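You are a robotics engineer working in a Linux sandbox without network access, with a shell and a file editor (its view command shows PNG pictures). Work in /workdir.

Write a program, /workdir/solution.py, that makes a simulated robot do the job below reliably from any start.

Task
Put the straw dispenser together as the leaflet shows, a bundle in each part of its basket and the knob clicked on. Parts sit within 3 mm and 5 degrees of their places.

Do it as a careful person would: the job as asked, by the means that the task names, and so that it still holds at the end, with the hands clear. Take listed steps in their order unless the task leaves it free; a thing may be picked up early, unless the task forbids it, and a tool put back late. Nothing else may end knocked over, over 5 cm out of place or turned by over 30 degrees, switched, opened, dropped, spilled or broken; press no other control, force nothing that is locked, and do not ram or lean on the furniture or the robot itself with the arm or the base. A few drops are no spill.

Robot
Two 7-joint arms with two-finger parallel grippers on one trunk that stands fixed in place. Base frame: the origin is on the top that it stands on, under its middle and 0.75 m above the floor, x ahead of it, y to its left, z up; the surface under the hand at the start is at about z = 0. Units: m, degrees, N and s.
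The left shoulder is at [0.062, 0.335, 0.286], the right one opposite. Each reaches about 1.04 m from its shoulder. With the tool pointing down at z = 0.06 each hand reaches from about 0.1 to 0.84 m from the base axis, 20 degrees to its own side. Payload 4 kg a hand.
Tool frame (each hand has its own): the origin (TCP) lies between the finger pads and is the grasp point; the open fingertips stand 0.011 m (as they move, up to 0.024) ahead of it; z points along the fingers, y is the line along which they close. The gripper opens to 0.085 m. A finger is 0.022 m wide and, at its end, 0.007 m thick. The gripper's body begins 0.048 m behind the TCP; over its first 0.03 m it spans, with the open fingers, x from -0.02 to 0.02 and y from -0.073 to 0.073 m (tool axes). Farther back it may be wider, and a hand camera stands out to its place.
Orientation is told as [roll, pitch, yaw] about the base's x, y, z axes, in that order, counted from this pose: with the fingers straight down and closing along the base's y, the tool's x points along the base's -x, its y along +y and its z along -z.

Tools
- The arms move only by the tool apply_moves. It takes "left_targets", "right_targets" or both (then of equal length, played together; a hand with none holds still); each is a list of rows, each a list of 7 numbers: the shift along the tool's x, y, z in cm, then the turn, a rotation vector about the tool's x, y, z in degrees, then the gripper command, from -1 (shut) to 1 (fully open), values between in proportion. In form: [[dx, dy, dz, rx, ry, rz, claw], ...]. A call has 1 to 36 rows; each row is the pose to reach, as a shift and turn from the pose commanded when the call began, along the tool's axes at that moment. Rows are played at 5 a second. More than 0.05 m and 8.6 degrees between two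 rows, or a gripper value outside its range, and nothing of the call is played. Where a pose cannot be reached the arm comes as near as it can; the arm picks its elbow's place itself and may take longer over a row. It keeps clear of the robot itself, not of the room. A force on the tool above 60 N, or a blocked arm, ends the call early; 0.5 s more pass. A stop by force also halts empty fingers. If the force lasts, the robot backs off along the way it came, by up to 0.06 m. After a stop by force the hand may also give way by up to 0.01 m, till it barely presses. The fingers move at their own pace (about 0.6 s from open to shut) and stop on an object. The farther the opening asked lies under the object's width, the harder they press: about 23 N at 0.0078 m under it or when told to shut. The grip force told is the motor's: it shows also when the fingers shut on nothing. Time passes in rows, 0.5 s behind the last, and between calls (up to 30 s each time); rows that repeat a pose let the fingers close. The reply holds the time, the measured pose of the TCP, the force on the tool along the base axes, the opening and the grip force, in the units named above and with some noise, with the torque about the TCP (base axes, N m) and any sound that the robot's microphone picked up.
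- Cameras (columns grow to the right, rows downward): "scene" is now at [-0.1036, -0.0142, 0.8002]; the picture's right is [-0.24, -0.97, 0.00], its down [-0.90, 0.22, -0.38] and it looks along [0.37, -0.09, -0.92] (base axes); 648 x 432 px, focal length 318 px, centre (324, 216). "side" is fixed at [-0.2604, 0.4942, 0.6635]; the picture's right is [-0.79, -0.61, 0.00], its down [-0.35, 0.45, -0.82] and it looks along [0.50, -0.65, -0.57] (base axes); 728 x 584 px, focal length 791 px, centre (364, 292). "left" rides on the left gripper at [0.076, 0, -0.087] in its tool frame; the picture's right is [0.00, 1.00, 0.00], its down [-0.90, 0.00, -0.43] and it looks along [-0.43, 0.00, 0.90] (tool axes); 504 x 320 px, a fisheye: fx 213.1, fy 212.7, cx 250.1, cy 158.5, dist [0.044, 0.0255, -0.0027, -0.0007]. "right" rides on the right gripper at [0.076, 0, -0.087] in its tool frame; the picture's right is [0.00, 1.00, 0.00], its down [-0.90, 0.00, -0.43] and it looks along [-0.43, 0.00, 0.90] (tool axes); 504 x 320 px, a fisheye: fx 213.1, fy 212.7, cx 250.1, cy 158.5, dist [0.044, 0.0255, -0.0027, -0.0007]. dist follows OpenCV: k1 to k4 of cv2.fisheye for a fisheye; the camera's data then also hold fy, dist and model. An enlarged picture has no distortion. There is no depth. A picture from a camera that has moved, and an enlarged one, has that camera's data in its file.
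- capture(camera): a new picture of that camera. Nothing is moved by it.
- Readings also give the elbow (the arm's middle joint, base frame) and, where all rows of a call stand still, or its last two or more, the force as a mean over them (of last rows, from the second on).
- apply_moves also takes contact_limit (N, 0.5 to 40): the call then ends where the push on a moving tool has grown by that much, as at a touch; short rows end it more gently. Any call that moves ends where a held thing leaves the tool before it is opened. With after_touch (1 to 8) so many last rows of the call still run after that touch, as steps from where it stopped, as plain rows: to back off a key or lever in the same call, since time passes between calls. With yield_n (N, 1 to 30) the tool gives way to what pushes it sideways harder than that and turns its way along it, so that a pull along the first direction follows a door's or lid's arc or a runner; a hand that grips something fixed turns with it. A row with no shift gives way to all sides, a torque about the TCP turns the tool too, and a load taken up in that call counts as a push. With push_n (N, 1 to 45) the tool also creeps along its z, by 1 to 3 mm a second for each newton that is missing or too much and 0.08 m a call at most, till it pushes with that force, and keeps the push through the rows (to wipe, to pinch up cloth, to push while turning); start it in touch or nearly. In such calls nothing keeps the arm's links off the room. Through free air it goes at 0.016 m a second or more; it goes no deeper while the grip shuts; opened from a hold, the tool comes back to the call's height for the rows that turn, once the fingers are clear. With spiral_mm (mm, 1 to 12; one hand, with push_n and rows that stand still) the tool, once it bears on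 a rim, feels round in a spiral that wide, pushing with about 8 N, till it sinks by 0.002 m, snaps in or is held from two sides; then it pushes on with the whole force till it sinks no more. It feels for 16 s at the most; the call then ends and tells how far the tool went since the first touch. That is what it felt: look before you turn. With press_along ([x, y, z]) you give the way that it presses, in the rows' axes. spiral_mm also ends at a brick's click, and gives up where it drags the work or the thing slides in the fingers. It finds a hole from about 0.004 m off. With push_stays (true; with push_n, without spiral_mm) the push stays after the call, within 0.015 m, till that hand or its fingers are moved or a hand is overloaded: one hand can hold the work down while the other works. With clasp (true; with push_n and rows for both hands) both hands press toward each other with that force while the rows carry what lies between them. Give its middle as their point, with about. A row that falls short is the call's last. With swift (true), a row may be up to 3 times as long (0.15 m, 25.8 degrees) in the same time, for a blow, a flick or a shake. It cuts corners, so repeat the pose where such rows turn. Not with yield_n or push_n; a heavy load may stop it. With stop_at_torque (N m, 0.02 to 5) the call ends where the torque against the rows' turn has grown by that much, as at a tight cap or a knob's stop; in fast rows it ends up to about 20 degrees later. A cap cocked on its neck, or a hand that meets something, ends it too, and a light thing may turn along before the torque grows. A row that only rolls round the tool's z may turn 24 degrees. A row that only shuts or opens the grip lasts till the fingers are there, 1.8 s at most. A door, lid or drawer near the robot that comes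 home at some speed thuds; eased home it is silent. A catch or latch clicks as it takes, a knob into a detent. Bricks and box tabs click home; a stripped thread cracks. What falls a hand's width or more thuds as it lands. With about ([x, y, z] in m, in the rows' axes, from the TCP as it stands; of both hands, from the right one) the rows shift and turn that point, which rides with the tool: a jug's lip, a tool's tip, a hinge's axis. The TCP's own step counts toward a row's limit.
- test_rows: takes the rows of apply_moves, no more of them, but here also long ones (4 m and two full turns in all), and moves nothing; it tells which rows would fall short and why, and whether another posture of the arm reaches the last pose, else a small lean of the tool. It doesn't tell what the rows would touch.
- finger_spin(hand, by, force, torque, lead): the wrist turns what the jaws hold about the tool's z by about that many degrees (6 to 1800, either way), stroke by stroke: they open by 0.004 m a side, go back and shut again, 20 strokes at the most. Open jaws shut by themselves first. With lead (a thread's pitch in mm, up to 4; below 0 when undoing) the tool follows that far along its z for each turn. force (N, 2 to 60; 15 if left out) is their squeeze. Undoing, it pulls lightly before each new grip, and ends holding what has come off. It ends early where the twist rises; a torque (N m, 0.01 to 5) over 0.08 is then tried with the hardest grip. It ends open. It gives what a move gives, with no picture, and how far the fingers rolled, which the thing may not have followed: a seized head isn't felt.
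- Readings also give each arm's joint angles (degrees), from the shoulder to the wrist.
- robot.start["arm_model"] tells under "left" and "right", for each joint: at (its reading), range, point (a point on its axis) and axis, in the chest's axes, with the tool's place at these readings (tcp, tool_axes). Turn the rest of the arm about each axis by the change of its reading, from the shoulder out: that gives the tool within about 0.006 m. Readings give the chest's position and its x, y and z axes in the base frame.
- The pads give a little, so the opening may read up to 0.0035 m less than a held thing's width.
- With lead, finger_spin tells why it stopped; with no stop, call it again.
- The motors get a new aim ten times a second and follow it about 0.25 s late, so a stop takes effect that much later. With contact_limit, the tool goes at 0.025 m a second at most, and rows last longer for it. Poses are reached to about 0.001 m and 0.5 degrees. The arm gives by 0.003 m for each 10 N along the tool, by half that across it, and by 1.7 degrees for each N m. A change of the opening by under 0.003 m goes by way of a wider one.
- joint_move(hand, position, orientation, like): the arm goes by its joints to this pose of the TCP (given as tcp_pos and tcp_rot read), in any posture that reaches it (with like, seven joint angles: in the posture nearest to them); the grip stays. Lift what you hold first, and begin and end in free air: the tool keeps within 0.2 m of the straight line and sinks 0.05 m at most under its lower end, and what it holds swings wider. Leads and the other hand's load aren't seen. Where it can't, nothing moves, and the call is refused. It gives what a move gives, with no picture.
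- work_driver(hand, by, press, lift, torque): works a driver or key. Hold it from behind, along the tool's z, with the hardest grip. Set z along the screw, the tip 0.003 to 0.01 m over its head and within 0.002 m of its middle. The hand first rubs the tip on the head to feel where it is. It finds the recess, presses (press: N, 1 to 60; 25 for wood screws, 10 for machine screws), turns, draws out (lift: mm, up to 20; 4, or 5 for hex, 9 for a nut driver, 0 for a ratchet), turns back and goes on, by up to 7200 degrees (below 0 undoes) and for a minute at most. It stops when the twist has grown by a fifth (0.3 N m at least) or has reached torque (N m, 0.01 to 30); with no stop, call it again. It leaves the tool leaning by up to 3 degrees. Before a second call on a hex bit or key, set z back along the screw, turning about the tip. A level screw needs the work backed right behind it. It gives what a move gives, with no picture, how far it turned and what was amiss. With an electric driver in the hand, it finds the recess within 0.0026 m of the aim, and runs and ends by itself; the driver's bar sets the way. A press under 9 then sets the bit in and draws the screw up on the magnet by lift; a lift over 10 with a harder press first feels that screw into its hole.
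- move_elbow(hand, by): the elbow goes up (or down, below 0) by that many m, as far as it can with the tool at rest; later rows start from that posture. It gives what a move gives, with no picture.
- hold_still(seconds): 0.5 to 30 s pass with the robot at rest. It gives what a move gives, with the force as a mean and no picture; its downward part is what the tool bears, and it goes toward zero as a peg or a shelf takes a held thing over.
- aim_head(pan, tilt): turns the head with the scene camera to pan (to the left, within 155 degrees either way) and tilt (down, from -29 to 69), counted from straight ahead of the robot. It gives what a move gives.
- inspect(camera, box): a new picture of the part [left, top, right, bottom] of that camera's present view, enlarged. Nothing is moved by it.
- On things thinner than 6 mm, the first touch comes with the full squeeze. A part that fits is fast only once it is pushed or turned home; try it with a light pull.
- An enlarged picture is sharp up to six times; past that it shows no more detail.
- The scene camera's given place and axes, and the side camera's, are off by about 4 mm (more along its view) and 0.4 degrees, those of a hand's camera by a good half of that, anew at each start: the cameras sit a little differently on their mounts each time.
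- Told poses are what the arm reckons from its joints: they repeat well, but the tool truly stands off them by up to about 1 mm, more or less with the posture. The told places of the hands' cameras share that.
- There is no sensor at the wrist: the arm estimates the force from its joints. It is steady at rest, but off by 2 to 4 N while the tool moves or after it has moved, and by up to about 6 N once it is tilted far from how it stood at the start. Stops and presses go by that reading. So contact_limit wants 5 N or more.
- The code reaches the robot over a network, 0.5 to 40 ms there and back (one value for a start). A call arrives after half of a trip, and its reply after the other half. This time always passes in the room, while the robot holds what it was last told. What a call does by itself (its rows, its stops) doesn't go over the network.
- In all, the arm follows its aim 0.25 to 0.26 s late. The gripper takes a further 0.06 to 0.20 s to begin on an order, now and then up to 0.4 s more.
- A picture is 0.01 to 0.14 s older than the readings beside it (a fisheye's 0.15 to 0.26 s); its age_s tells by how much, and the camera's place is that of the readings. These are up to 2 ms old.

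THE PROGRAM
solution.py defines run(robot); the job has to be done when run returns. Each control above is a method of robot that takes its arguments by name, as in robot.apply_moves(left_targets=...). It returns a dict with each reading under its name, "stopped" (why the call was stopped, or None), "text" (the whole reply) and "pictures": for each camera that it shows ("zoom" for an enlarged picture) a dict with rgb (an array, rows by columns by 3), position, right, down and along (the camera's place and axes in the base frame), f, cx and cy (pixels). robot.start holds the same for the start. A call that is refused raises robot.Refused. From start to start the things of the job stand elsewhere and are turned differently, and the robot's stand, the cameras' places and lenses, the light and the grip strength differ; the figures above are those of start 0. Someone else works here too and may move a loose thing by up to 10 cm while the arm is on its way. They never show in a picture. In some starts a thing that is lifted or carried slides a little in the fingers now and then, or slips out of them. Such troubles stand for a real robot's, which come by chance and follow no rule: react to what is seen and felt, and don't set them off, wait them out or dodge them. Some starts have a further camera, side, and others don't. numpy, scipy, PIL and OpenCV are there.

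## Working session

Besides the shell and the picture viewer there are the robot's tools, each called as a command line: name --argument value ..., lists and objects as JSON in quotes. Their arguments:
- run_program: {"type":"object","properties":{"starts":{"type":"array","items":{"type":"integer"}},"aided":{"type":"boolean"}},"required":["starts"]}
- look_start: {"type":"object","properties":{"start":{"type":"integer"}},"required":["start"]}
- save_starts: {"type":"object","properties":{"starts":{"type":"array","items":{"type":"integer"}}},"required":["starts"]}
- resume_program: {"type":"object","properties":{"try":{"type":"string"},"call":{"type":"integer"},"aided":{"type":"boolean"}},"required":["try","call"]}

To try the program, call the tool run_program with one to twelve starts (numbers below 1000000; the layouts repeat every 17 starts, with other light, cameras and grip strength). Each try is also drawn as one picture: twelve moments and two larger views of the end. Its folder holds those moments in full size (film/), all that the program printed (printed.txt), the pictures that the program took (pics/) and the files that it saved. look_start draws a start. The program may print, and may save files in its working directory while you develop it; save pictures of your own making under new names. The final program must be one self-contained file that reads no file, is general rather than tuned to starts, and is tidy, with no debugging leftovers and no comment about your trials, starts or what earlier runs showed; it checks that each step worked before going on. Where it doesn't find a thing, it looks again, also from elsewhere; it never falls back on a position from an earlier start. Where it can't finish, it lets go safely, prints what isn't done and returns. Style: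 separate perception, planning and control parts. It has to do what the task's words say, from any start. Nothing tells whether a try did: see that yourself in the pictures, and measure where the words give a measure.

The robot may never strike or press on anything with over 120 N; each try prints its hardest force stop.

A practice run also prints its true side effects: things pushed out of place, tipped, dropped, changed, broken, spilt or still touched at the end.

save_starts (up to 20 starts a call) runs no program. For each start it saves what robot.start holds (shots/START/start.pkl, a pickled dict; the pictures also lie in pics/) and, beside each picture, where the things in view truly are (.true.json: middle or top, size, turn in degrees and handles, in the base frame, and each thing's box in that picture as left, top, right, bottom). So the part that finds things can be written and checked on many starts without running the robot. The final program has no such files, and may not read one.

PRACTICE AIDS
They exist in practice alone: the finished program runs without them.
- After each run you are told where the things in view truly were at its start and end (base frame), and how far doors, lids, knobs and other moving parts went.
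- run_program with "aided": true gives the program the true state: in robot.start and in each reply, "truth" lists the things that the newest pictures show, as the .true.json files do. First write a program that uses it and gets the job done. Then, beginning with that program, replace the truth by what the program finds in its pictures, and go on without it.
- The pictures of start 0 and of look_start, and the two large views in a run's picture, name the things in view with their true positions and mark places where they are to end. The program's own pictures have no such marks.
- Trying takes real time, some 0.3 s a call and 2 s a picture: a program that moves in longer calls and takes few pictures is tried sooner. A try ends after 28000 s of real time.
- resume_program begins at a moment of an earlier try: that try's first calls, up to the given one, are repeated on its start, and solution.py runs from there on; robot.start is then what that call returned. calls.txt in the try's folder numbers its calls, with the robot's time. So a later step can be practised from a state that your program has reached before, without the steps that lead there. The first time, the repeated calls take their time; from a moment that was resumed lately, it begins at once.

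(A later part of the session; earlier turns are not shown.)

```bash
cd /workdir && wc -l src/*.py && cat src/60_job.py
```

```text
   60 src/00_head.py
  207 src/10_view.py
  151 src/20_shape.py
  303 src/30_find.py
  447 src/40_plan.py
  165 src/50_control.py
  405 src/60_job.py
 1738 total


# =====================================================================================================
# THE JOB
# =====================================================================================================

ATTEMPTS = 7
STATIONS = ({'left': (0.27, 0.17), 'right': (0.27, -0.08)}, {'left': (0.2, -0.12), 'right': (0.2, 0.14)},
            {'left': (0.36, 0.3), 'right': (0.36, -0.28)})
ABOVE = [np.zeros(3)]
ASIDE = [0.4 * heading(azimuth) for azimuth in range(0, 360, 45)]
AIMS = [np.zeros(3), *(0.8 * MM * heading(a) for a in (0, 180, 90, 270)), *(1.6 * MM * heading(a) for a in (45, 225, 135, 315))]
RECOGNISED = 0.3    # the least likeness at which a close view is believed


class Job:
    def __init__(self, robot):
        self.robot = robot
        self.parts = parts_in_order()
        self.room = Room(self.parts)
        self.planner = Planner(self.room)
        self.cameras = Cameras(robot)
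        self.arms = {hand: Arm(robot, hand) for hand in HANDS}
        self.surveys = 0
        self.surveyed = False   # whether the last survey can still be trusted
        self.fruitless = 0      # surveys in a row that did not lead to the part
        self.letdowns = []      # (shape, point) where a survey showed a part that then was not to be had
        self.empty = []         # the middles of the basket's empty compartments
        self.sighted_by = None  # the hand whose camera last found the dispenser's axis

    def run(self):
        for part in self.parts:
            if not self.complete(part):
                print('Not done: ' + ', '.join(other.name for other in self.parts if not other.seated))
                break
        else:
            print('The dispenser is together.')
        for arm in self.arms.values():
            self.withdraw(arm)

    def complete(self, part):
        """One step of the leaflet, taken up afresh after each mishap."""
        shunned, touched = [], False
        for _ in range(ATTEMPTS):
            try:
                if not self.surveyed or part.place is None:
                    self.survey()
                if touched and self.check(self.hand_for(self.room.foot.base + JAR_TOP * UP), part):
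                    return True
                self.fetch(part, shunned)
                touched = True
                self.insert(self.arm_out())
                if self.check(self.arm_out(), part):
                    return True
                print(f'The {part.name} is not in its place yet.')
            except Mishap as mishap:
                print(f'{part.name}: {mishap}.')
                self.surveyed = False
                for arm in self.arms.values():
                    self.withdraw(arm)
        return False

    # ---- Getting about

    def arm_out(self):
        return next((arm for arm in self.arms.values() if not arm.parked), None)

    def bring_out(self, hand):
        for arm in self.arms.values():
            if arm.hand != hand:
                self.park(arm)
        return self.arms[hand]

    def park(self, arm):
        """Takes an arm aside, clear of the other one and of the pictures."""
        if not arm.parked and not arm.park():
            self.travel(arm, arm.parking_pose())
            arm.park()
            arm.parked = True

    def route(self, arm, goal):
        return self.planner.route(arm.hand, arm.pose, arm.twist, goal, arm.skin(), arm.part)

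    def travel(self, arm, goal):
        route = self.route(arm, goal)
        if route is None:
            raise Mishap(f'there is no free way for the {arm.hand} hand')
        arm.cruise(route)

    def approach(self, arm, ways, before, what):
        """Takes the best of the (cost, pose) that the arm can get to, and goes to the pose before it."""
        for _, pose in islice(ways, 16):
            route = self.route(arm, before(pose))
            if route is not None and arm.can_follow(route, [pose]):
                arm.cruise(route)
                return pose
        raise Mishap(f'the {arm.hand} hand finds no way to {what}')

    def withdraw(self, arm):
        """Puts down what the hand holds and parks it. What fails on the way is passed over."""
        def lower_and_let_go():
            if arm.part is not None:
                arm.feel(shifted(arm.pose, -arm.pose.point[2] * UP), 6, 4 * MM)
                self.let_go(arm)

        def rise():
            if not arm.parked and arm.pose.point[2] < CRUISE:
                arm.open(max(arm.opening, min(arm.width + 0.015, 0.085)))
                arm.move(backed_off(arm.pose))

        for step in (lambda: arm.part is None or self.set_down(arm), lower_and_let_go, rise, lambda: self.park(arm)):
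            try:
                step()
            except Mishap as mishap:
                print(f'While withdrawing: {mishap}.')

    # ---- Looking

    def survey(self):
        """Looks the whole counter over with the head and both hands, and finds all that is not yet in place."""
        for arm in self.arms.values():
            self.park(arm)
        if self.surveys == 0:
            self.robot.aim_head(pan=0, tilt=66)
        self.robot.hold_still(seconds=0.5)
        views = [self.cameras.overview()]
        for hand, arm in self.arms.items():
            twists = np.array([100, 0, -100, -100, 80]) * (1 if arm.twist > 0 else -1)
            for twist, height in zip(twists, (0.33, 0.33, 0.33, 0.21, 0.21)[:3 if self.surveys else 5]):
                station = np.array([*STATIONS[self.fruitless % len(STATIONS)][hand], height])
                self.travel(self.bring_out(hand), arm.reach.pose(station, -UP, twist))
                views.append(self.cameras.wide(hand))
        if self.surveys == 0:
            self.cameras.mounts.update(calibrate(views))
        self.surveys += 1
        self.take_stock(views)
        self.surveyed = True

    def take_stock(self, views):
        def trust(shape, points):
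            letdowns = sum(np.linalg.norm(points - point, axis=-1) < 0.015 for other, point in self.letdowns if other is shape)
            return ~self.room.taken(points, with_block=shape is not BUNDLE) * 0.6 ** letdowns

        self.room.furnish(find_board(views), find_leaflet(views))
        self.room.foot = self.sighted_by = None
        for part in self.parts:
            part.place = None
        feet = search(FOOT, (), views, partial(trust, FOOT))
        if not feet:
            self.fruitless += 1
            raise Mishap('the foot is not to be seen')
        self.move_dispenser(FOOT.middle(feet[0]))
        for shape in (JAR, BASKET, BUNDLE, LID, KNOB):
            loose = [part for part in self.parts if part.shape is shape and not part.seated]
            if loose:
                for part, place in zip(loose, search(shape, loose[0].tilts, views, partial(trust, shape), len(loose))):
                    part.place = place
        self.room.set_clutter(clutter_heights(views, partial(self.room.taken, margin=0.012)))

    def move_dispenser(self, point):
        """Notes where the dispenser's axis stands, with the parts that are in it."""
        self.room.foot = upright([point[0], point[1], self.room.ground(point)])
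        for part in self.parts:
            if part.seated:
                part.place = None if part.shape is BUNDLE else upright(self.room.foot.base + part.seat * UP)

    def look(self, arm, shape, place, slopes, margin=0.012):
        """A close view of a place, from above or aside."""
        ways = self.planner.viewpoint(arm.hand, arm.pose, shape.middle(place), slopes, arm.skin(), arm.part)
        self.approach(arm, ways, lambda pose: pose, 'look at it')
        return self.cameras.close_up(arm, shape, place, margin)

    def hand_for(self, point):
        """The arm that best reaches down on a point and, less so, on the dispenser."""
        def cost(arm):
            strains = [arm.reach.strain(arm.reach.pose(np.array([p[0], p[1], z]), -UP, 0))
                       for p, z in ((point, point[2]), (point, 0.25), (self.room.foot.base, 0.15), (self.room.foot.base, 0.3))]
            return np.minimum(strains, [2, 4, 0.5, 0.5]).sum() + 0.1 * arm.parked
        return self.bring_out(min(self.arms.values(), key=cost).hand)

    def examine(self, part):
        """Finds a loose part's exact place from close by."""
        shape = part.shape
        convincing = max((0.36 if shape in (JAR, BUNDLE) else 0.5) - 0.04 * self.fruitless, RECOGNISED)
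        self.letdowns.append((shape, shape.middle(part.place)))
        self.fruitless += 1
        arm = self.hand_for(shape.middle(part.place))
        views = [self.look(arm, shape, part.place, slopes) for slopes in (ABOVE, ASIDE)]
        place, score = pin_down(shape, part.tilts, views, part.place)
        if score > convincing and 40 < angle_between(place.axis, UP) < 140 and shape in (JAR, KNOB):
            ends = unit(place.axis * [1, 1, 0])
            views += [self.look(arm, shape, place, [side * slope * ends for slope in (0.55, 0.4)]) for side in (1, -1)]
            place, score = pin_down(shape, part.tilts, views, place)
        if score < convincing:
            raise Mishap('it is not where it was seen')
        sunk = shape.resting(place.axis, self.room.ground(place.base)) - shape.middle(place)[2]
        part.place = Place(place.base + np.clip(sunk, -3 * MM, 3 * MM) * UP, place.axis)

    def landmark(self):
        """The topmost round edge of the dispenser as it now stands, as (shape, place)."""
        seated = [part.shape for part in self.parts if part.seated]
        shape, height = (LID, LID_SEAT) if LID in seated else (JAR_RIM, JAR_TOP - JAR_RIM.height) if seated else (FOOT, 0.0)
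        return shape, upright(self.room.foot.base + height * UP)

    def sight_dispenser(self, arm):
        """Finds the dispenser's axis from straight above, and returns the view."""
        for _ in range(3):
            shape, guess = self.landmark()
            view = self.look(arm, shape, guess, ABOVE)
            place, _ = fit(shape, [view], guess, 3 * MM * np.eye(3)[:2], blur=3 * MM, finest=MM, rounds=8)
            place, score = fit(shape, [view], place, 0.6 * MM * np.eye(3), blur=0.8 * MM, finest=shape.detail)
            if score > RECOGNISED and apart(place.base, guess.base) < 0.006:
                self.move_dispenser(place.base)
                self.cameras.lower(view, np.clip(place.base[2] - guess.base[2], -2.5 * MM, 2.5 * MM))
                self.sighted_by = arm.hand
                return view
            self.seek_dispenser(arm)
        raise Mishap('the dispenser is not to be seen from close by')

    def seek_dispenser(self, arm):
        """Looks round for a dispenser that has been moved."""
        views = [self.cameras.wide(arm.hand)]
        self.look(arm, FOOT, self.room.foot, ASIDE)
        views += [self.cameras.wide(arm.hand), self.cameras.overview()]
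        feet = search(FOOT, (), views, lambda points: np.linalg.norm(points - self.room.foot.base, axis=-1) < 0.16)
        if not feet:
            raise Mishap('the dispenser is not where it was')
        self.move_dispenser(FOOT.middle(feet[0]))

    def take_aim(self, arm, part):
        view = self.sight_dispenser(arm)
        if part.shape is BUNDLE:
            self.read_basket(view)

    def dispenser_is_there(self, arm):
        shape, guess = self.landmark()
        view = self.cameras.close_up(arm, shape, guess)
        across = axes_around(unit(guess.base - view.origin)).T[:2]
        place, score = fit(shape, [view], guess, MM * across, blur=1.5 * MM, rounds=8)
        return score > 0.15 and np.linalg.norm(place.base - guess.base) < 7 * MM

    def read_basket(self, view):
        """Notes the empty compartments from a view from above. Returns the places of bundles that stand too high."""
        foot, red = self.room.foot.base, np.float32(view.red())
        dividers, _ = divider_azimuth(view, foot + BASKET_RIM * UP)
        self.empty, raised = [], []
        for azimuth in dividers + np.array([60, 180, 300]):
            middle = foot + BUNDLE_RING * heading(azimuth)
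            wedge = [[foot + STRAW_TOP * UP + radius * MM * heading(azimuth + aside) for radius in range(9, 21)] for aside in range(-35, 36, 5)]
            top, score = find_straw_ends(view, middle + STRAW_TOP * UP)
            if view.sample(red, np.array(wedge)).mean() < 0.25:
                self.empty.append(middle)
            elif score > 0.4 and top[2] > foot[2] + STRAW_TOP + 0.015:
                self.empty.append(middle)
                raised.append(upright(top - BUNDLE.height * UP))
        return raised

    def see_held(self, arm):
        shape, guess = arm.part.shape, in_room(arm.pose, arm.held)
        place, score = find_held(shape, self.cameras.close_up(arm, shape, guess, 0.02), guess, arm.pose)
        if score > 0.2:
            arm.held = in_tool(arm.pose, place)

    # ---- Handling

    def seats(self, part):
        return [point + part.seat * UP for point in (self.empty if part.shape is BUNDLE else [self.room.foot.base])]

    def fetch(self, part, shunned):
        """Gets a part into a hand that can put it in, if need be by standing it up on the counter first."""
        for _ in range(4):
            if part.place is None:
                self.fruitless += 1
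                raise Mishap('it is not to be seen')
            self.examine(part)
            plan = self.choose(part, shunned)
            shunned.append(plan)
            part.place = plan.place
            if plan.direct and self.sighted_by != plan.hand:
                self.take_aim(self.arms[plan.hand], part)
            self.pick(self.arms[plan.hand], part, plan.grasp)
            if plan.direct:
                return
            self.set_down(self.arms[plan.hand], haste=sum(not plan.direct for plan in shunned))
        raise Mishap('it could not be stood up')

    def choose(self, part, shunned):
        """The best plan that the arm can follow both to the part and on from there."""
        for plan in islice(self.planner.plans(part, self.seats(part), self.arm_out().hand, shunned), 40):
            arm, before = self.bring_out(plan.hand), backed_off(plan.grasp)
            arm.opening = part.opening
            held = in_tool(plan.grasp, plan.place)
            over = self.planner.hover_pose(part, held, plan.delivery) if plan.direct else shifted(plan.delivery, 0.035 * UP)
            there = self.route(arm, before)
            onward = self.planner.route(arm.hand, before, arm.reach.twist(before), over, laden_skin(part, held), part)
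            if there and onward and arm.can_follow(there, [plan.grasp], [before], onward, [plan.delivery]):
                return plan
        raise Mishap('no hand can take it where it is')

    def pick(self, arm, part, grasp):
        shape = part.shape
        before = backed_off(grasp)
        self.travel(arm, shifted(before, max(CRUISE - before.point[2], 0) * UP))
        if arm.feel(before, 9, 4 * MM):
            raise Mishap('the hand met something on the way down')
        arm.move(before)
        across = grasp.axes.T[:2]
        place, score = fit(shape, [self.cameras.close_up(arm, shape, part.place)], part.place, MM * across, blur=1.5 * MM, finest=shape.detail)
        shift = place.base - part.place.base
        if score < 0.8 * RECOGNISED or np.linalg.norm(shift) > 0.004:
            raise Mishap('it has been moved')
        part.place, grasp = place, shifted(grasp, shift * [1, 1, 0])
        arm.move(backed_off(grasp, 0.9 * APPROACH))
        if arm.feel(grasp, 9, 4 * MM):
            raise Mishap('the fingers met something on the way in')
        arm.move_exactly(grasp)
        arm.grip(part)
        self.letdowns, self.fruitless = [], 0
        arm.move(backed_off(arm.pose), 0.012)

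    def let_go(self, arm, opening=None):
        part = arm.part
        part.place = in_room(arm.pose, arm.held)
        arm.open(opening or part.opening)
        arm.move(backed_off(arm.pose), 0.012)

    def set_down(self, arm, haste=1):
        part = arm.part
        spots = self.planner.rests(part, self.seats(part))
        ways = self.planner.set_downs(arm.hand, part, arm.held, spots, arm.pose, haste)
        pose = self.approach(arm, ways, lambda pose: shifted(pose, 0.035 * UP), 'put it down')
        planned = in_room(pose, arm.held)
        self.see_held(arm)
        axes = swing(pose.axes @ arm.held.axis, planned.axis) @ pose.axes
        pose = Pose(part.shape.middle(planned) - axes @ part.shape.middle(arm.held), axes)
        arm.move(shifted(pose, 0.012 * UP), 0.01)
        arm.feel(shifted(pose, -2 * MM * UP), 5, 1.5 * MM)
        self.let_go(arm)

    def insert(self, arm):
        """Puts the held part into the dispenser. Where it meets a rim, the aim is shifted a little."""
        part = arm.part
        seat, pose = self.bring_over(arm)
        for attempt, aim in enumerate(AIMS):
            self.see_held(arm)
            pose = self.planner.release_pose(part, arm.held, seat + aim, swing(pose.axes @ arm.held.axis, UP) @ pose.axes)
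            arm.move_exactly(self.planner.hover_pose(part, arm.held, pose, 5 * MM))
            if self.push_home(arm, part, pose):
                self.let_go(arm, 0.028 if part.shape is BUNDLE else None)
                return
            arm.move(self.planner.hover_pose(part, arm.held, pose), 0.01)
            if attempt == 4 or not self.dispenser_is_there(arm):
                self.take_aim(arm, part)
                seat, pose = self.bring_over(arm)
        raise Mishap('it does not go in')

    def bring_over(self, arm):
        """Carries the held part to just above the dispenser. Returns its seat and the tool's pose there."""
        part = arm.part
        for attempt in range(3):
            self.see_held(arm)
            ways = self.planner.insertions(arm.hand, part, arm.held, self.seats(part), arm.pose)
            pose = self.approach(arm, ways, partial(self.planner.hover_pose, part, arm.held), 'put it in')
            if self.dispenser_is_there(arm) or attempt == 2:
                return min(self.seats(part), key=partial(apart, in_room(pose, arm.held).base)), pose
            self.take_aim(arm, part)

    @staticmethod
    def push_home(arm, part, pose):
        """Lowers the part to its seat by touch. Returns whether it got there and, for the knob, clicked."""
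        def short_by():
            return arm.pose.point[2] - pose.point[2]

        if part.shape is BUNDLE:
            return not arm.feel(pose, 6, 2.5 * MM) or short_by() < 3 * MM
        clicks, beyond = arm.clicks, shifted(pose, -8 * MM * UP)
        touched = arm.feel(beyond, 6)
        if part.shape is not KNOB:
            return touched and -6 * MM < short_by() < 3 * MM
        if touched and arm.clicks == clicks and short_by() < 6 * MM:
            arm.feel(beyond, 16, MM)
        return arm.clicks > clicks

    def check(self, arm, part):
        """Looks whether a part sits in its place. One that is found there askew can be taken up again."""
        shape, seat = part.shape, upright(self.room.foot.base + part.seat * UP)
        if shape is BUNDLE:
            raised = self.read_basket(self.sight_dispenser(arm))
            part.seated = 3 - len(self.empty) > sum(other.seated for other in self.parts if other.shape is BUNDLE)
            if raised:
                part.place = raised[0]
        else:
            views = [self.look(arm, shape, seat, slopes) for slopes in (ASIDE, ABOVE)]
            place, score = pin_down(shape, (), views, seat)
            part.seated = score > 0.25 and np.linalg.norm(place.base - seat.base) < 4 * MM and angle_between(place.axis, UP) < 4
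            if score > RECOGNISED and not part.seated:
                part.place = place
            if part.seated and shape is not KNOB:
                self.take_aim(arm, self.parts[self.parts.index(part) + 1])
        self.move_dispenser(self.room.foot.base)
        return part.seated


def run(robot):
    Job(robot).run()
```

```bash
cd /workdir && cat src/30_find.py
```

```text
# ---- Finding things ------------------------------------------------------------------------------------

SEARCH_STEP = 3 * MM
BOARD_TOP = 0.008


def upright(point):
    return Place(np.asarray(point, float), UP)


def flipped(shape, place):
    return Place(shape.top(place), -place.axis)


def encloses(shape, place, points, margin=2 * MM):
    """Which points lie in the cylinder round a part."""
    height = (points - place.base) @ place.axis
    radius = np.linalg.norm(np.cross(points - place.base, place.axis), axis=-1)
    return (radius < shape.radius + margin) & (height > -margin) & (height < shape.height + margin)


def colour_hint(shape, views):
    """For each cell of the counter, from 0 to 1, how well the colours suit this part: red for straws, and
    for the knob a dark spot that is bluer than the ground round it."""
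    cells = level_grid(SEARCH_STEP)
    if shape is BUNDLE:
        shares = [over_views(views, points, lambda view: view.sample(np.float32(view.red()), points))
                  for points in (cells + level * UP for level in (0.01, 0.03, 0.05, 0.09))]
        return 1.0 * ndimage.binary_dilation(np.max(shares, axis=0) > 0.45, iterations=8)
    if shape is KNOB:
        def ring(image, radius):
            """For each cell, the value that three quarters of a ring round it stay under."""
            around = [ndimage.shift(image, radius / SEARCH_STEP * heading(azimuth)[:2], order=1, mode='nearest')
                      for azimuth in range(0, 360, 30)]
            return np.sort(around, axis=0)[8]

        def dark_blue_spot(view):
            _, green, blue = cv2.split(view.sample(cv2.GaussianBlur(np.log(view.rgb + np.float32(8)), (0, 0), 1), centres))
            blueness = cv2.GaussianBlur(blue - green, (0, 0), 1.5)
            counter = np.percentile(green[view.shows(centres, above_fingers=True)], 35)
            return np.clip(blueness - ring(blueness, 0.021), -0.02, 0.1) * (ring(green, 0.009) < counter + 0.45)

        centres = cells + 0.015 * UP
        strength = ndimage.maximum_filter(over_views(views, centres, dark_blue_spot), 3)
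        return np.minimum(strength / 0.05, 1) * (strength > 0.015)
    return np.ones(cells.shape[:2])


def over_views(views, points, measure):
    """The mean of a measure over those views that show each point."""
    shown = np.array([view.shows(points, above_fingers=True) for view in views])
    return np.sum(shown * [measure(view) for view in views], axis=0) / np.maximum(shown.sum(axis=0), 1)


def resting_axes(shape, tilts, step):
    """Axes at these tilts, all round, between which the part's ends move by about a step."""
    counts = 1 + np.int32(np.pi * np.hypot(shape.height, 2 * shape.radius) * np.sin(np.radians(tilts)) / step)
    return [heading(360 * k / count, tilt) for tilt, count in zip(tilts, counts) for k in range(count)]


def sweep(shape, view, tilts, allowed, keep=40):
    """Tries a shape at rest on the allowed cells, in one view. Returns the middles and axes of the best peaks."""
    cells = level_grid(SEARCH_STEP)
    tried = allowed & view.shows(cells, margin=-0.1)
    best, middles, axes = np.full(tried.shape, -1.0), cells.copy(), np.zeros(cells.shape)
    for axis in resting_axes(shape, tilts, 9 * MM):
        raised = cells + shape.resting(axis, BOARD_TOP / 2) * UP
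        scores = np.full(tried.shape, -1.0)
        scores[tried] = likeness(shape, [view], raised[tried], np.tile(axis, (tried.sum(), 1)), 1.7 * MM, 4)
        better = scores > best
        best[better], middles[better], axes[better] = scores[better], raised[better], axis
    peaks = (best == ndimage.maximum_filter(best, 5)) & (best > 0.1)
    order = np.argsort(-best[peaks])[:keep]
    return middles[peaks][order], axes[peaks][order]


def search(shape, tilts, views, trust, wanted=1):
    """The likeliest places of a part, the best first. Trust tells for points, from 0 to 1, whether its middle may
    be there. The search widens from upright places in the first view to any tilt in any view, till it is content."""
    hint, corner = colour_hint(shape, views), np.array(WORK_AREA)[:, 0]
    allowed = hint * trust(level_grid(SEARCH_STEP, 0.012)) > 0
    stages = ((views[:1], [0], 0.45), (views[:1], tilts, 0.34), (views[1:], [0], 0.34), (views[1:], tilts, 1.0))
    found = []
    for leads, tried_tilts, enough in stages:
        for lead in leads:
            middles, axes = sweep(shape, lead, tried_tilts, allowed)
            for i in np.argsort(-likeness(shape, views, middles, axes, 2.5 * MM, 2))[:2 + 2 * wanted]:
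                start = Place(middles[i] - 0.5 * shape.height * axes[i], axes[i])
                place, score = fit(shape, views, start, np.diag([2, 2, 4]) * MM, 5 * axes_around(start.axis).T[:2],
                                   blur=2.5 * MM, finest=0.8 * MM, rounds=8)
                middle = shape.middle(place)
                weight = trust(middle) * ndimage.map_coordinates(hint, (middle[:2] - corner)[:, None] / SEARCH_STEP, order=1)[0]
                if score > 0.18 and weight > 0 and middle[2] > shape.resting(place.axis, -5 * MM):
                    found.append((score * weight, place))
        ranked, found = sorted(found, key=lambda entry: -entry[0]), []
        for score, place in ranked:
            core = place.base + np.linspace(0, shape.height, 7)[:, None] * place.axis
            if not any(encloses(shape, other, core, 6 * MM).any() for _, other in found):
                found.append((score, place))
        if len(found) >= wanted and found[wanted - 1][0] > enough:
            break
    return [place for _, place in found[:wanted]]


def aligned(shape, views, place):
    """The views, each shifted by the little that its told place is off, so that they agree on the part."""
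    fits = (fit(shape, [view], place, 0.7 * MM * axes_around(unit(place.base - view.origin)).T[:2], blur=1.2 * MM, rounds=6)
            for view in views)
    return [view.shifted(place.base - seen.base) for view, (seen, _) in zip(views, fits)]


def likely_turns(shape, tilts, views, middle, count=4):
    """The axes at which a squat part near this point suits the views best, each view at its own best shift."""
    axes = np.array(resting_axes(shape, [0, *tilts], 3 * MM))
    offsets = grid(*[np.arange(-6, 6.1, 1.5) * MM] * 2)
    scores = np.zeros(len(axes))
    for view in views:
        middles = middle + offsets @ axes_around(unit(middle - view.origin)).T[:2]
        scores += [likeness(shape, [view], middles, np.tile(axis, (len(middles), 1)), MM, 2).max() for axis in axes]
    chosen = []
    for axis in axes[np.argsort(-scores)]:
        if all(abs(axis @ other) < 0.94 for other in chosen):
            chosen.append(axis)
    return chosen[:count]


def pin_down(shape, tilts, views, place):
    """The exact place of a part from close views and a guess, with its likeness."""
    def loosely(start):
        swings = axes_around(start.axis).T[:2]
        start, _ = fit(shape, views, start, 3 * MM * np.eye(3), 4 * swings, blur=3 * MM, finest=MM, rounds=10)
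        agreeing = aligned(shape, views, start)
        return *fit(shape, agreeing, start, 0.6 * MM * np.eye(3), 2 * swings, blur=MM, finest=shape.detail, rounds=10), agreeing

    starts = [place]
    if shape.height < 3 * shape.radius:
        middle = shape.middle(place)
        starts += [Place(middle - 0.5 * shape.height * axis, axis) for axis in likely_turns(shape, tilts, views, middle)]
    place, score, views = max(map(loosely, starts), key=lambda entry: entry[1])
    other, other_score, _ = loosely(flipped(shape, place))
    if shape is KNOB:
        reverse = (hole_contrast(views, flipped(shape, place)), other_score) > (hole_contrast(views, place), score)
    elif shape is BUNDLE:
        reverse = place.axis[2] < 0
    else:
        reverse = other_score > score * (1 + 0.15 * place.axis[2])
    place, score = (other, other_score) if reverse else (place, score)
    if angle_between(place.axis, UP) < 8:
        stood = upright(shape.middle(place) - 0.5 * shape.height * UP)
        stood, stood_score = fit(shape, views, stood, 0.7 * MM * np.eye(3), blur=MM, finest=shape.detail, rounds=8)
        if stood_score > 0.9 * score:
            return stood, stood_score
    return place, score


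def hole_contrast(views, place):
    """How much sharper the base of a knob so placed is at the hole's rim than on the face round it. A plain
    face gives about 1, and an end that no view shows is taken as halfway to a hole."""
    outward = np.array([heading(azimuth) for azimuth in range(0, 360, 10)]) @ axes_around(place.axis).T
    points = place.base + np.arange(3.2, 8.1, 0.2)[:, None, None] * MM * outward
    ratios = []
    for view in views:
        if angle_between(unit(view.origin - place.base), -place.axis) < 78 and view.shows(place.base):
            face = view.sample(cv2.GaussianBlur(view.rgb.astype(np.float32), (0, 0), 1.2), points)
            steps = np.linalg.norm(face[3:] - face[:-3], axis=2)
            ratios.append(np.median(steps[:11].max(axis=0)) / np.median(steps[11:].max(axis=0) + 0.3))
    return np.mean(ratios) if ratios else 2.0


def line_support(views, lines, poses, blur):
    """How well the views show these straight lines when they are set down at each (x, y, yaw)."""
    lines = np.asarray(lines, float)
    along = lines[:, 1] - lines[:, 0]
    counts = np.ceil(60 * np.linalg.norm(along, axis=1) / np.linalg.norm(along, axis=1).sum()).astype(int)
    points = np.concatenate([a + (np.arange(n)[:, None] + 0.5) / n * d for (a, _), d, n in zip(lines, along, counts)])
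    tangents = np.repeat(unit(along), counts, axis=0)
    total, count = np.zeros(len(poses)), np.zeros(len(poses))
    for batch in np.array_split(np.arange(len(poses)), 1 + len(poses) // 4000):
        spins = turn(poses[batch, 2:] * UP).transpose(0, 2, 1)
        placed = np.float32(points @ spins + (poses[batch] * [1, 1, 0])[:, None])
        for view in views:
            support, seen = view.support(placed, np.float32(tangents @ spins), 'colour', blur)
            total[batch] += support.mean(axis=1)
            count[batch] += seen.mean(axis=1)
    return total / np.maximum(count, 0.9)


def find_lines(views, lines, poses):
    """The (x, y, yaw) near one of the given ones at which a rigid set of lines suits the views best."""
    leads = poses[np.argsort(-line_support(views[:1], lines, poses, 3 * MM))[:300]]
    start = leads[np.argmax(line_support(views, lines, leads, 3 * MM))]
    offset, score = climb(lambda x, blur: line_support(views, lines, start + x, blur), [3 * MM, 3 * MM, 1.0],
                          np.geomspace(3 * MM, 0.7 * MM, 8))
    return start + offset if score > 0.2 else None


def rectangle(middle, half):
    corners = np.array([[-1, -1, 0], [1, -1, 0], [1, 1, 0], [-1, 1, 0]]) * [*half, 0] + middle
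    return list(zip(corners, np.roll(corners, -1, axis=0)))


BOARD_HALF, BLOCK_HALF, BLOCK_TOP = (0.085, 0.135), (0.02, 0.078), (0.048, 0.048, 0.04)
LEAFLET_HALF_WIDTH, LEAFLET_RISE = 0.21, np.array([0.19, 0.0, 0.265])


def find_board(views):
    """The (x, y, yaw) of the board, whose block holds the bundles."""
    cells = level_grid(5 * MM, BOARD_TOP)
    wood = ndimage.binary_opening(views[0].sample(np.float32(ground_masks(views[0])[1]), cells) > 0.5, iterations=2)
    labels, count = ndimage.label(wood)
    if count == 0:
        return None
    x, y, _ = cells[labels == 1 + np.argmax(np.bincount(labels[wood] - 1))].mean(axis=0)
    near = np.arange(-0.03, 0.031, 0.005)
    lines = rectangle([0, 0, BOARD_TOP], BOARD_HALF) + rectangle(BLOCK_TOP, BLOCK_HALF)
    return find_lines(views, lines, grid(x + near, y + near, np.arange(-180, 180, 2.0)))


def find_leaflet(views):
    """The (x, y, yaw) of the middle of the leaflet's lower edge."""
    left, right = np.array([[0, LEAFLET_HALF_WIDTH, 0], [0, -LEAFLET_HALF_WIDTH, 0]])
    lines = [(left, right), (left, left + 0.6 * LEAFLET_RISE), (right, right + 0.6 * LEAFLET_RISE)]
    return find_lines(views, lines, grid(np.arange(0.22, 0.58, 0.006), np.arange(-0.3, 0.3, 0.006), np.arange(-30, 31, 2.0)))


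CLUTTER_STEP, CLUTTER_TOP = 0.01, 0.16


def bare_ground(views, step, margin):
    """For each view, the cells of the counter's plane in which it shows the board or the counter. Other things
    have the counter's colour too, so a second view must show the same grain there."""
    def smooth(image):
        return cv2.GaussianBlur(image, (0, 0), 0.007 / step)

    points = level_grid(step, margin=margin)
    textures = [np.clip(counter_texture(view, points, step)[0], -0.04, 0.04) for view in views]
    energies = [smooth(texture ** 2) + 1e-6 for texture in textures]
    for i, view in enumerate(views):
        agreement = np.max([smooth(textures[i] * textures[j]) / np.sqrt(energies[i] * energies[j])
                            for j in range(len(views)) if j != i], axis=0)
        counter, wood = (view.sample(np.float32(mask), points) > 0.5 for mask in ground_masks(view))
        counter &= ndimage.binary_erosion(agreement > 0.5, iterations=4)
        yield view.shows(points, above_fingers=True) & ndimage.binary_opening(wood | counter, iterations=2)


def clutter_heights(views, known, step=2 * MM, margin=0.12):
    """For each cell of the counter, how high something stands there that is neither ground nor known."""
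    cells, corner = level_grid(CLUTTER_STEP), np.array(WORK_AREA)[:, 0] - margin
    levels = np.arange(0, CLUTTER_TOP, CLUTTER_STEP)
    points = cells[:, :, None] + levels[:, None] * UP
    free = np.broadcast_to(known(cells)[..., None], points.shape[:3]).copy()
    for view, bare in zip(views, bare_ground(views, step, margin)):
        behind = (view.on_level(view.pixels(points))[..., :2] - corner) / step
        free |= ndimage.map_coordinates(bare, np.moveaxis(behind, -1, 0), order=0) & view.shows(points, above_fingers=True)
    heights = CLUTTER_STEP * np.cumprod(~free, axis=2).sum(axis=2)
    return ndimage.grey_dilation(ndimage.grey_erosion(heights, 5), 9)


def divider_azimuth(view, rim):
    """The direction of one of the basket's three dividers, given the middle of the basket's rim."""
    walls = [[heading(a) * r + heading(a + 90) * side for r in (5 * MM, 22 * MM)]
             for a in (0, 120, 240) for side in (-0.6 * MM, 0.6 * MM)]
    poses = grid([rim[0]], [rim[1]], np.arange(0, 120, 1.0))
    scores = line_support([view], np.array(walls) + rim * UP, poses, 0.6 * MM)
    return poses[np.argmax(scores), 2], scores.max()


def find_straw_ends(view, guess):
    """The middle of an upright bundle's top, near the guess or higher, from the mouths of its seven straws."""
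    outward = np.array([heading(azimuth) for azimuth in range(0, 360, 36)])
    straws = np.array([np.zeros(3), *(5.27 * MM * heading(azimuth) for azimuth in range(0, 360, 60))])
    points, tangents = (straws[:, None] + 2.45 * MM * outward).reshape(-1, 3), np.tile(np.cross(UP, outward), (7, 1))
    toward_camera = (view.origin - guess) / (view.origin - guess)[2]

    def middles(x):
        return guess + x[:, :3] @ [[1, 0, 0], [0, 1, 0], toward_camera]

    def score(x, blur):
        spins = turn(x[:, 3:] * UP).transpose(0, 2, 1)
        return view.support(np.float32(points @ spins + middles(x)[:, None]), np.float32(tangents @ spins), 'colour', blur)[0].mean(axis=1)

    across = np.arange(-9, 9.1, 1.0) * MM
    trials = grid(across, across, [0, 0.017, 0.034], np.arange(0, 60, 10.0))
    start = trials[np.argmax(score(trials, 0.5 * MM))]
    offset, best = climb(lambda x, blur: score(start + x, blur), [0.5 * MM, 0.5 * MM, 6 * MM, 4], np.geomspace(0.5 * MM, 0.2 * MM, 8))
    return middles((start + offset)[None])[0], best


def find_held(shape, view, guess, tool):
    """The place of a part in the fingers. The pads fix it across; along them it may have slid or swung."""
    x, y, z = tool.axes.T
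    shifts = np.array([x, 0.4 * y, z]) * MM
    offsets = grid(np.arange(-6, 7, 2.0) * MM, np.arange(-8, 25, 2.0) * MM, np.arange(-30, 31, 2.0))
    swings = Rotation.from_rotvec(offsets[:, 2:] * y, degrees=True)
    middles = tool.point + swings.apply(shape.middle(guess) - tool.point) + offsets[:, :2] @ [x, z]
    axes = swings.apply(guess.axis)
    best = np.argmax(likeness(shape, [view], middles, axes, 1.2 * MM, 3))
    moved = Place(middles[best] - 0.5 * shape.height * axes[best], axes[best])
    trials = ((guess, (), 1.0), (guess, (y, 0.4 * x), 0.93), (moved, (y, 0.4 * x), 0.85))
    results = [(fit(shape, [view], start, shifts, turns, blur=1.2 * MM, finest=shape.detail), trust) for start, turns, trust in trials]
    return max(results, key=lambda entry: entry[0][1] * entry[1])[0]
```

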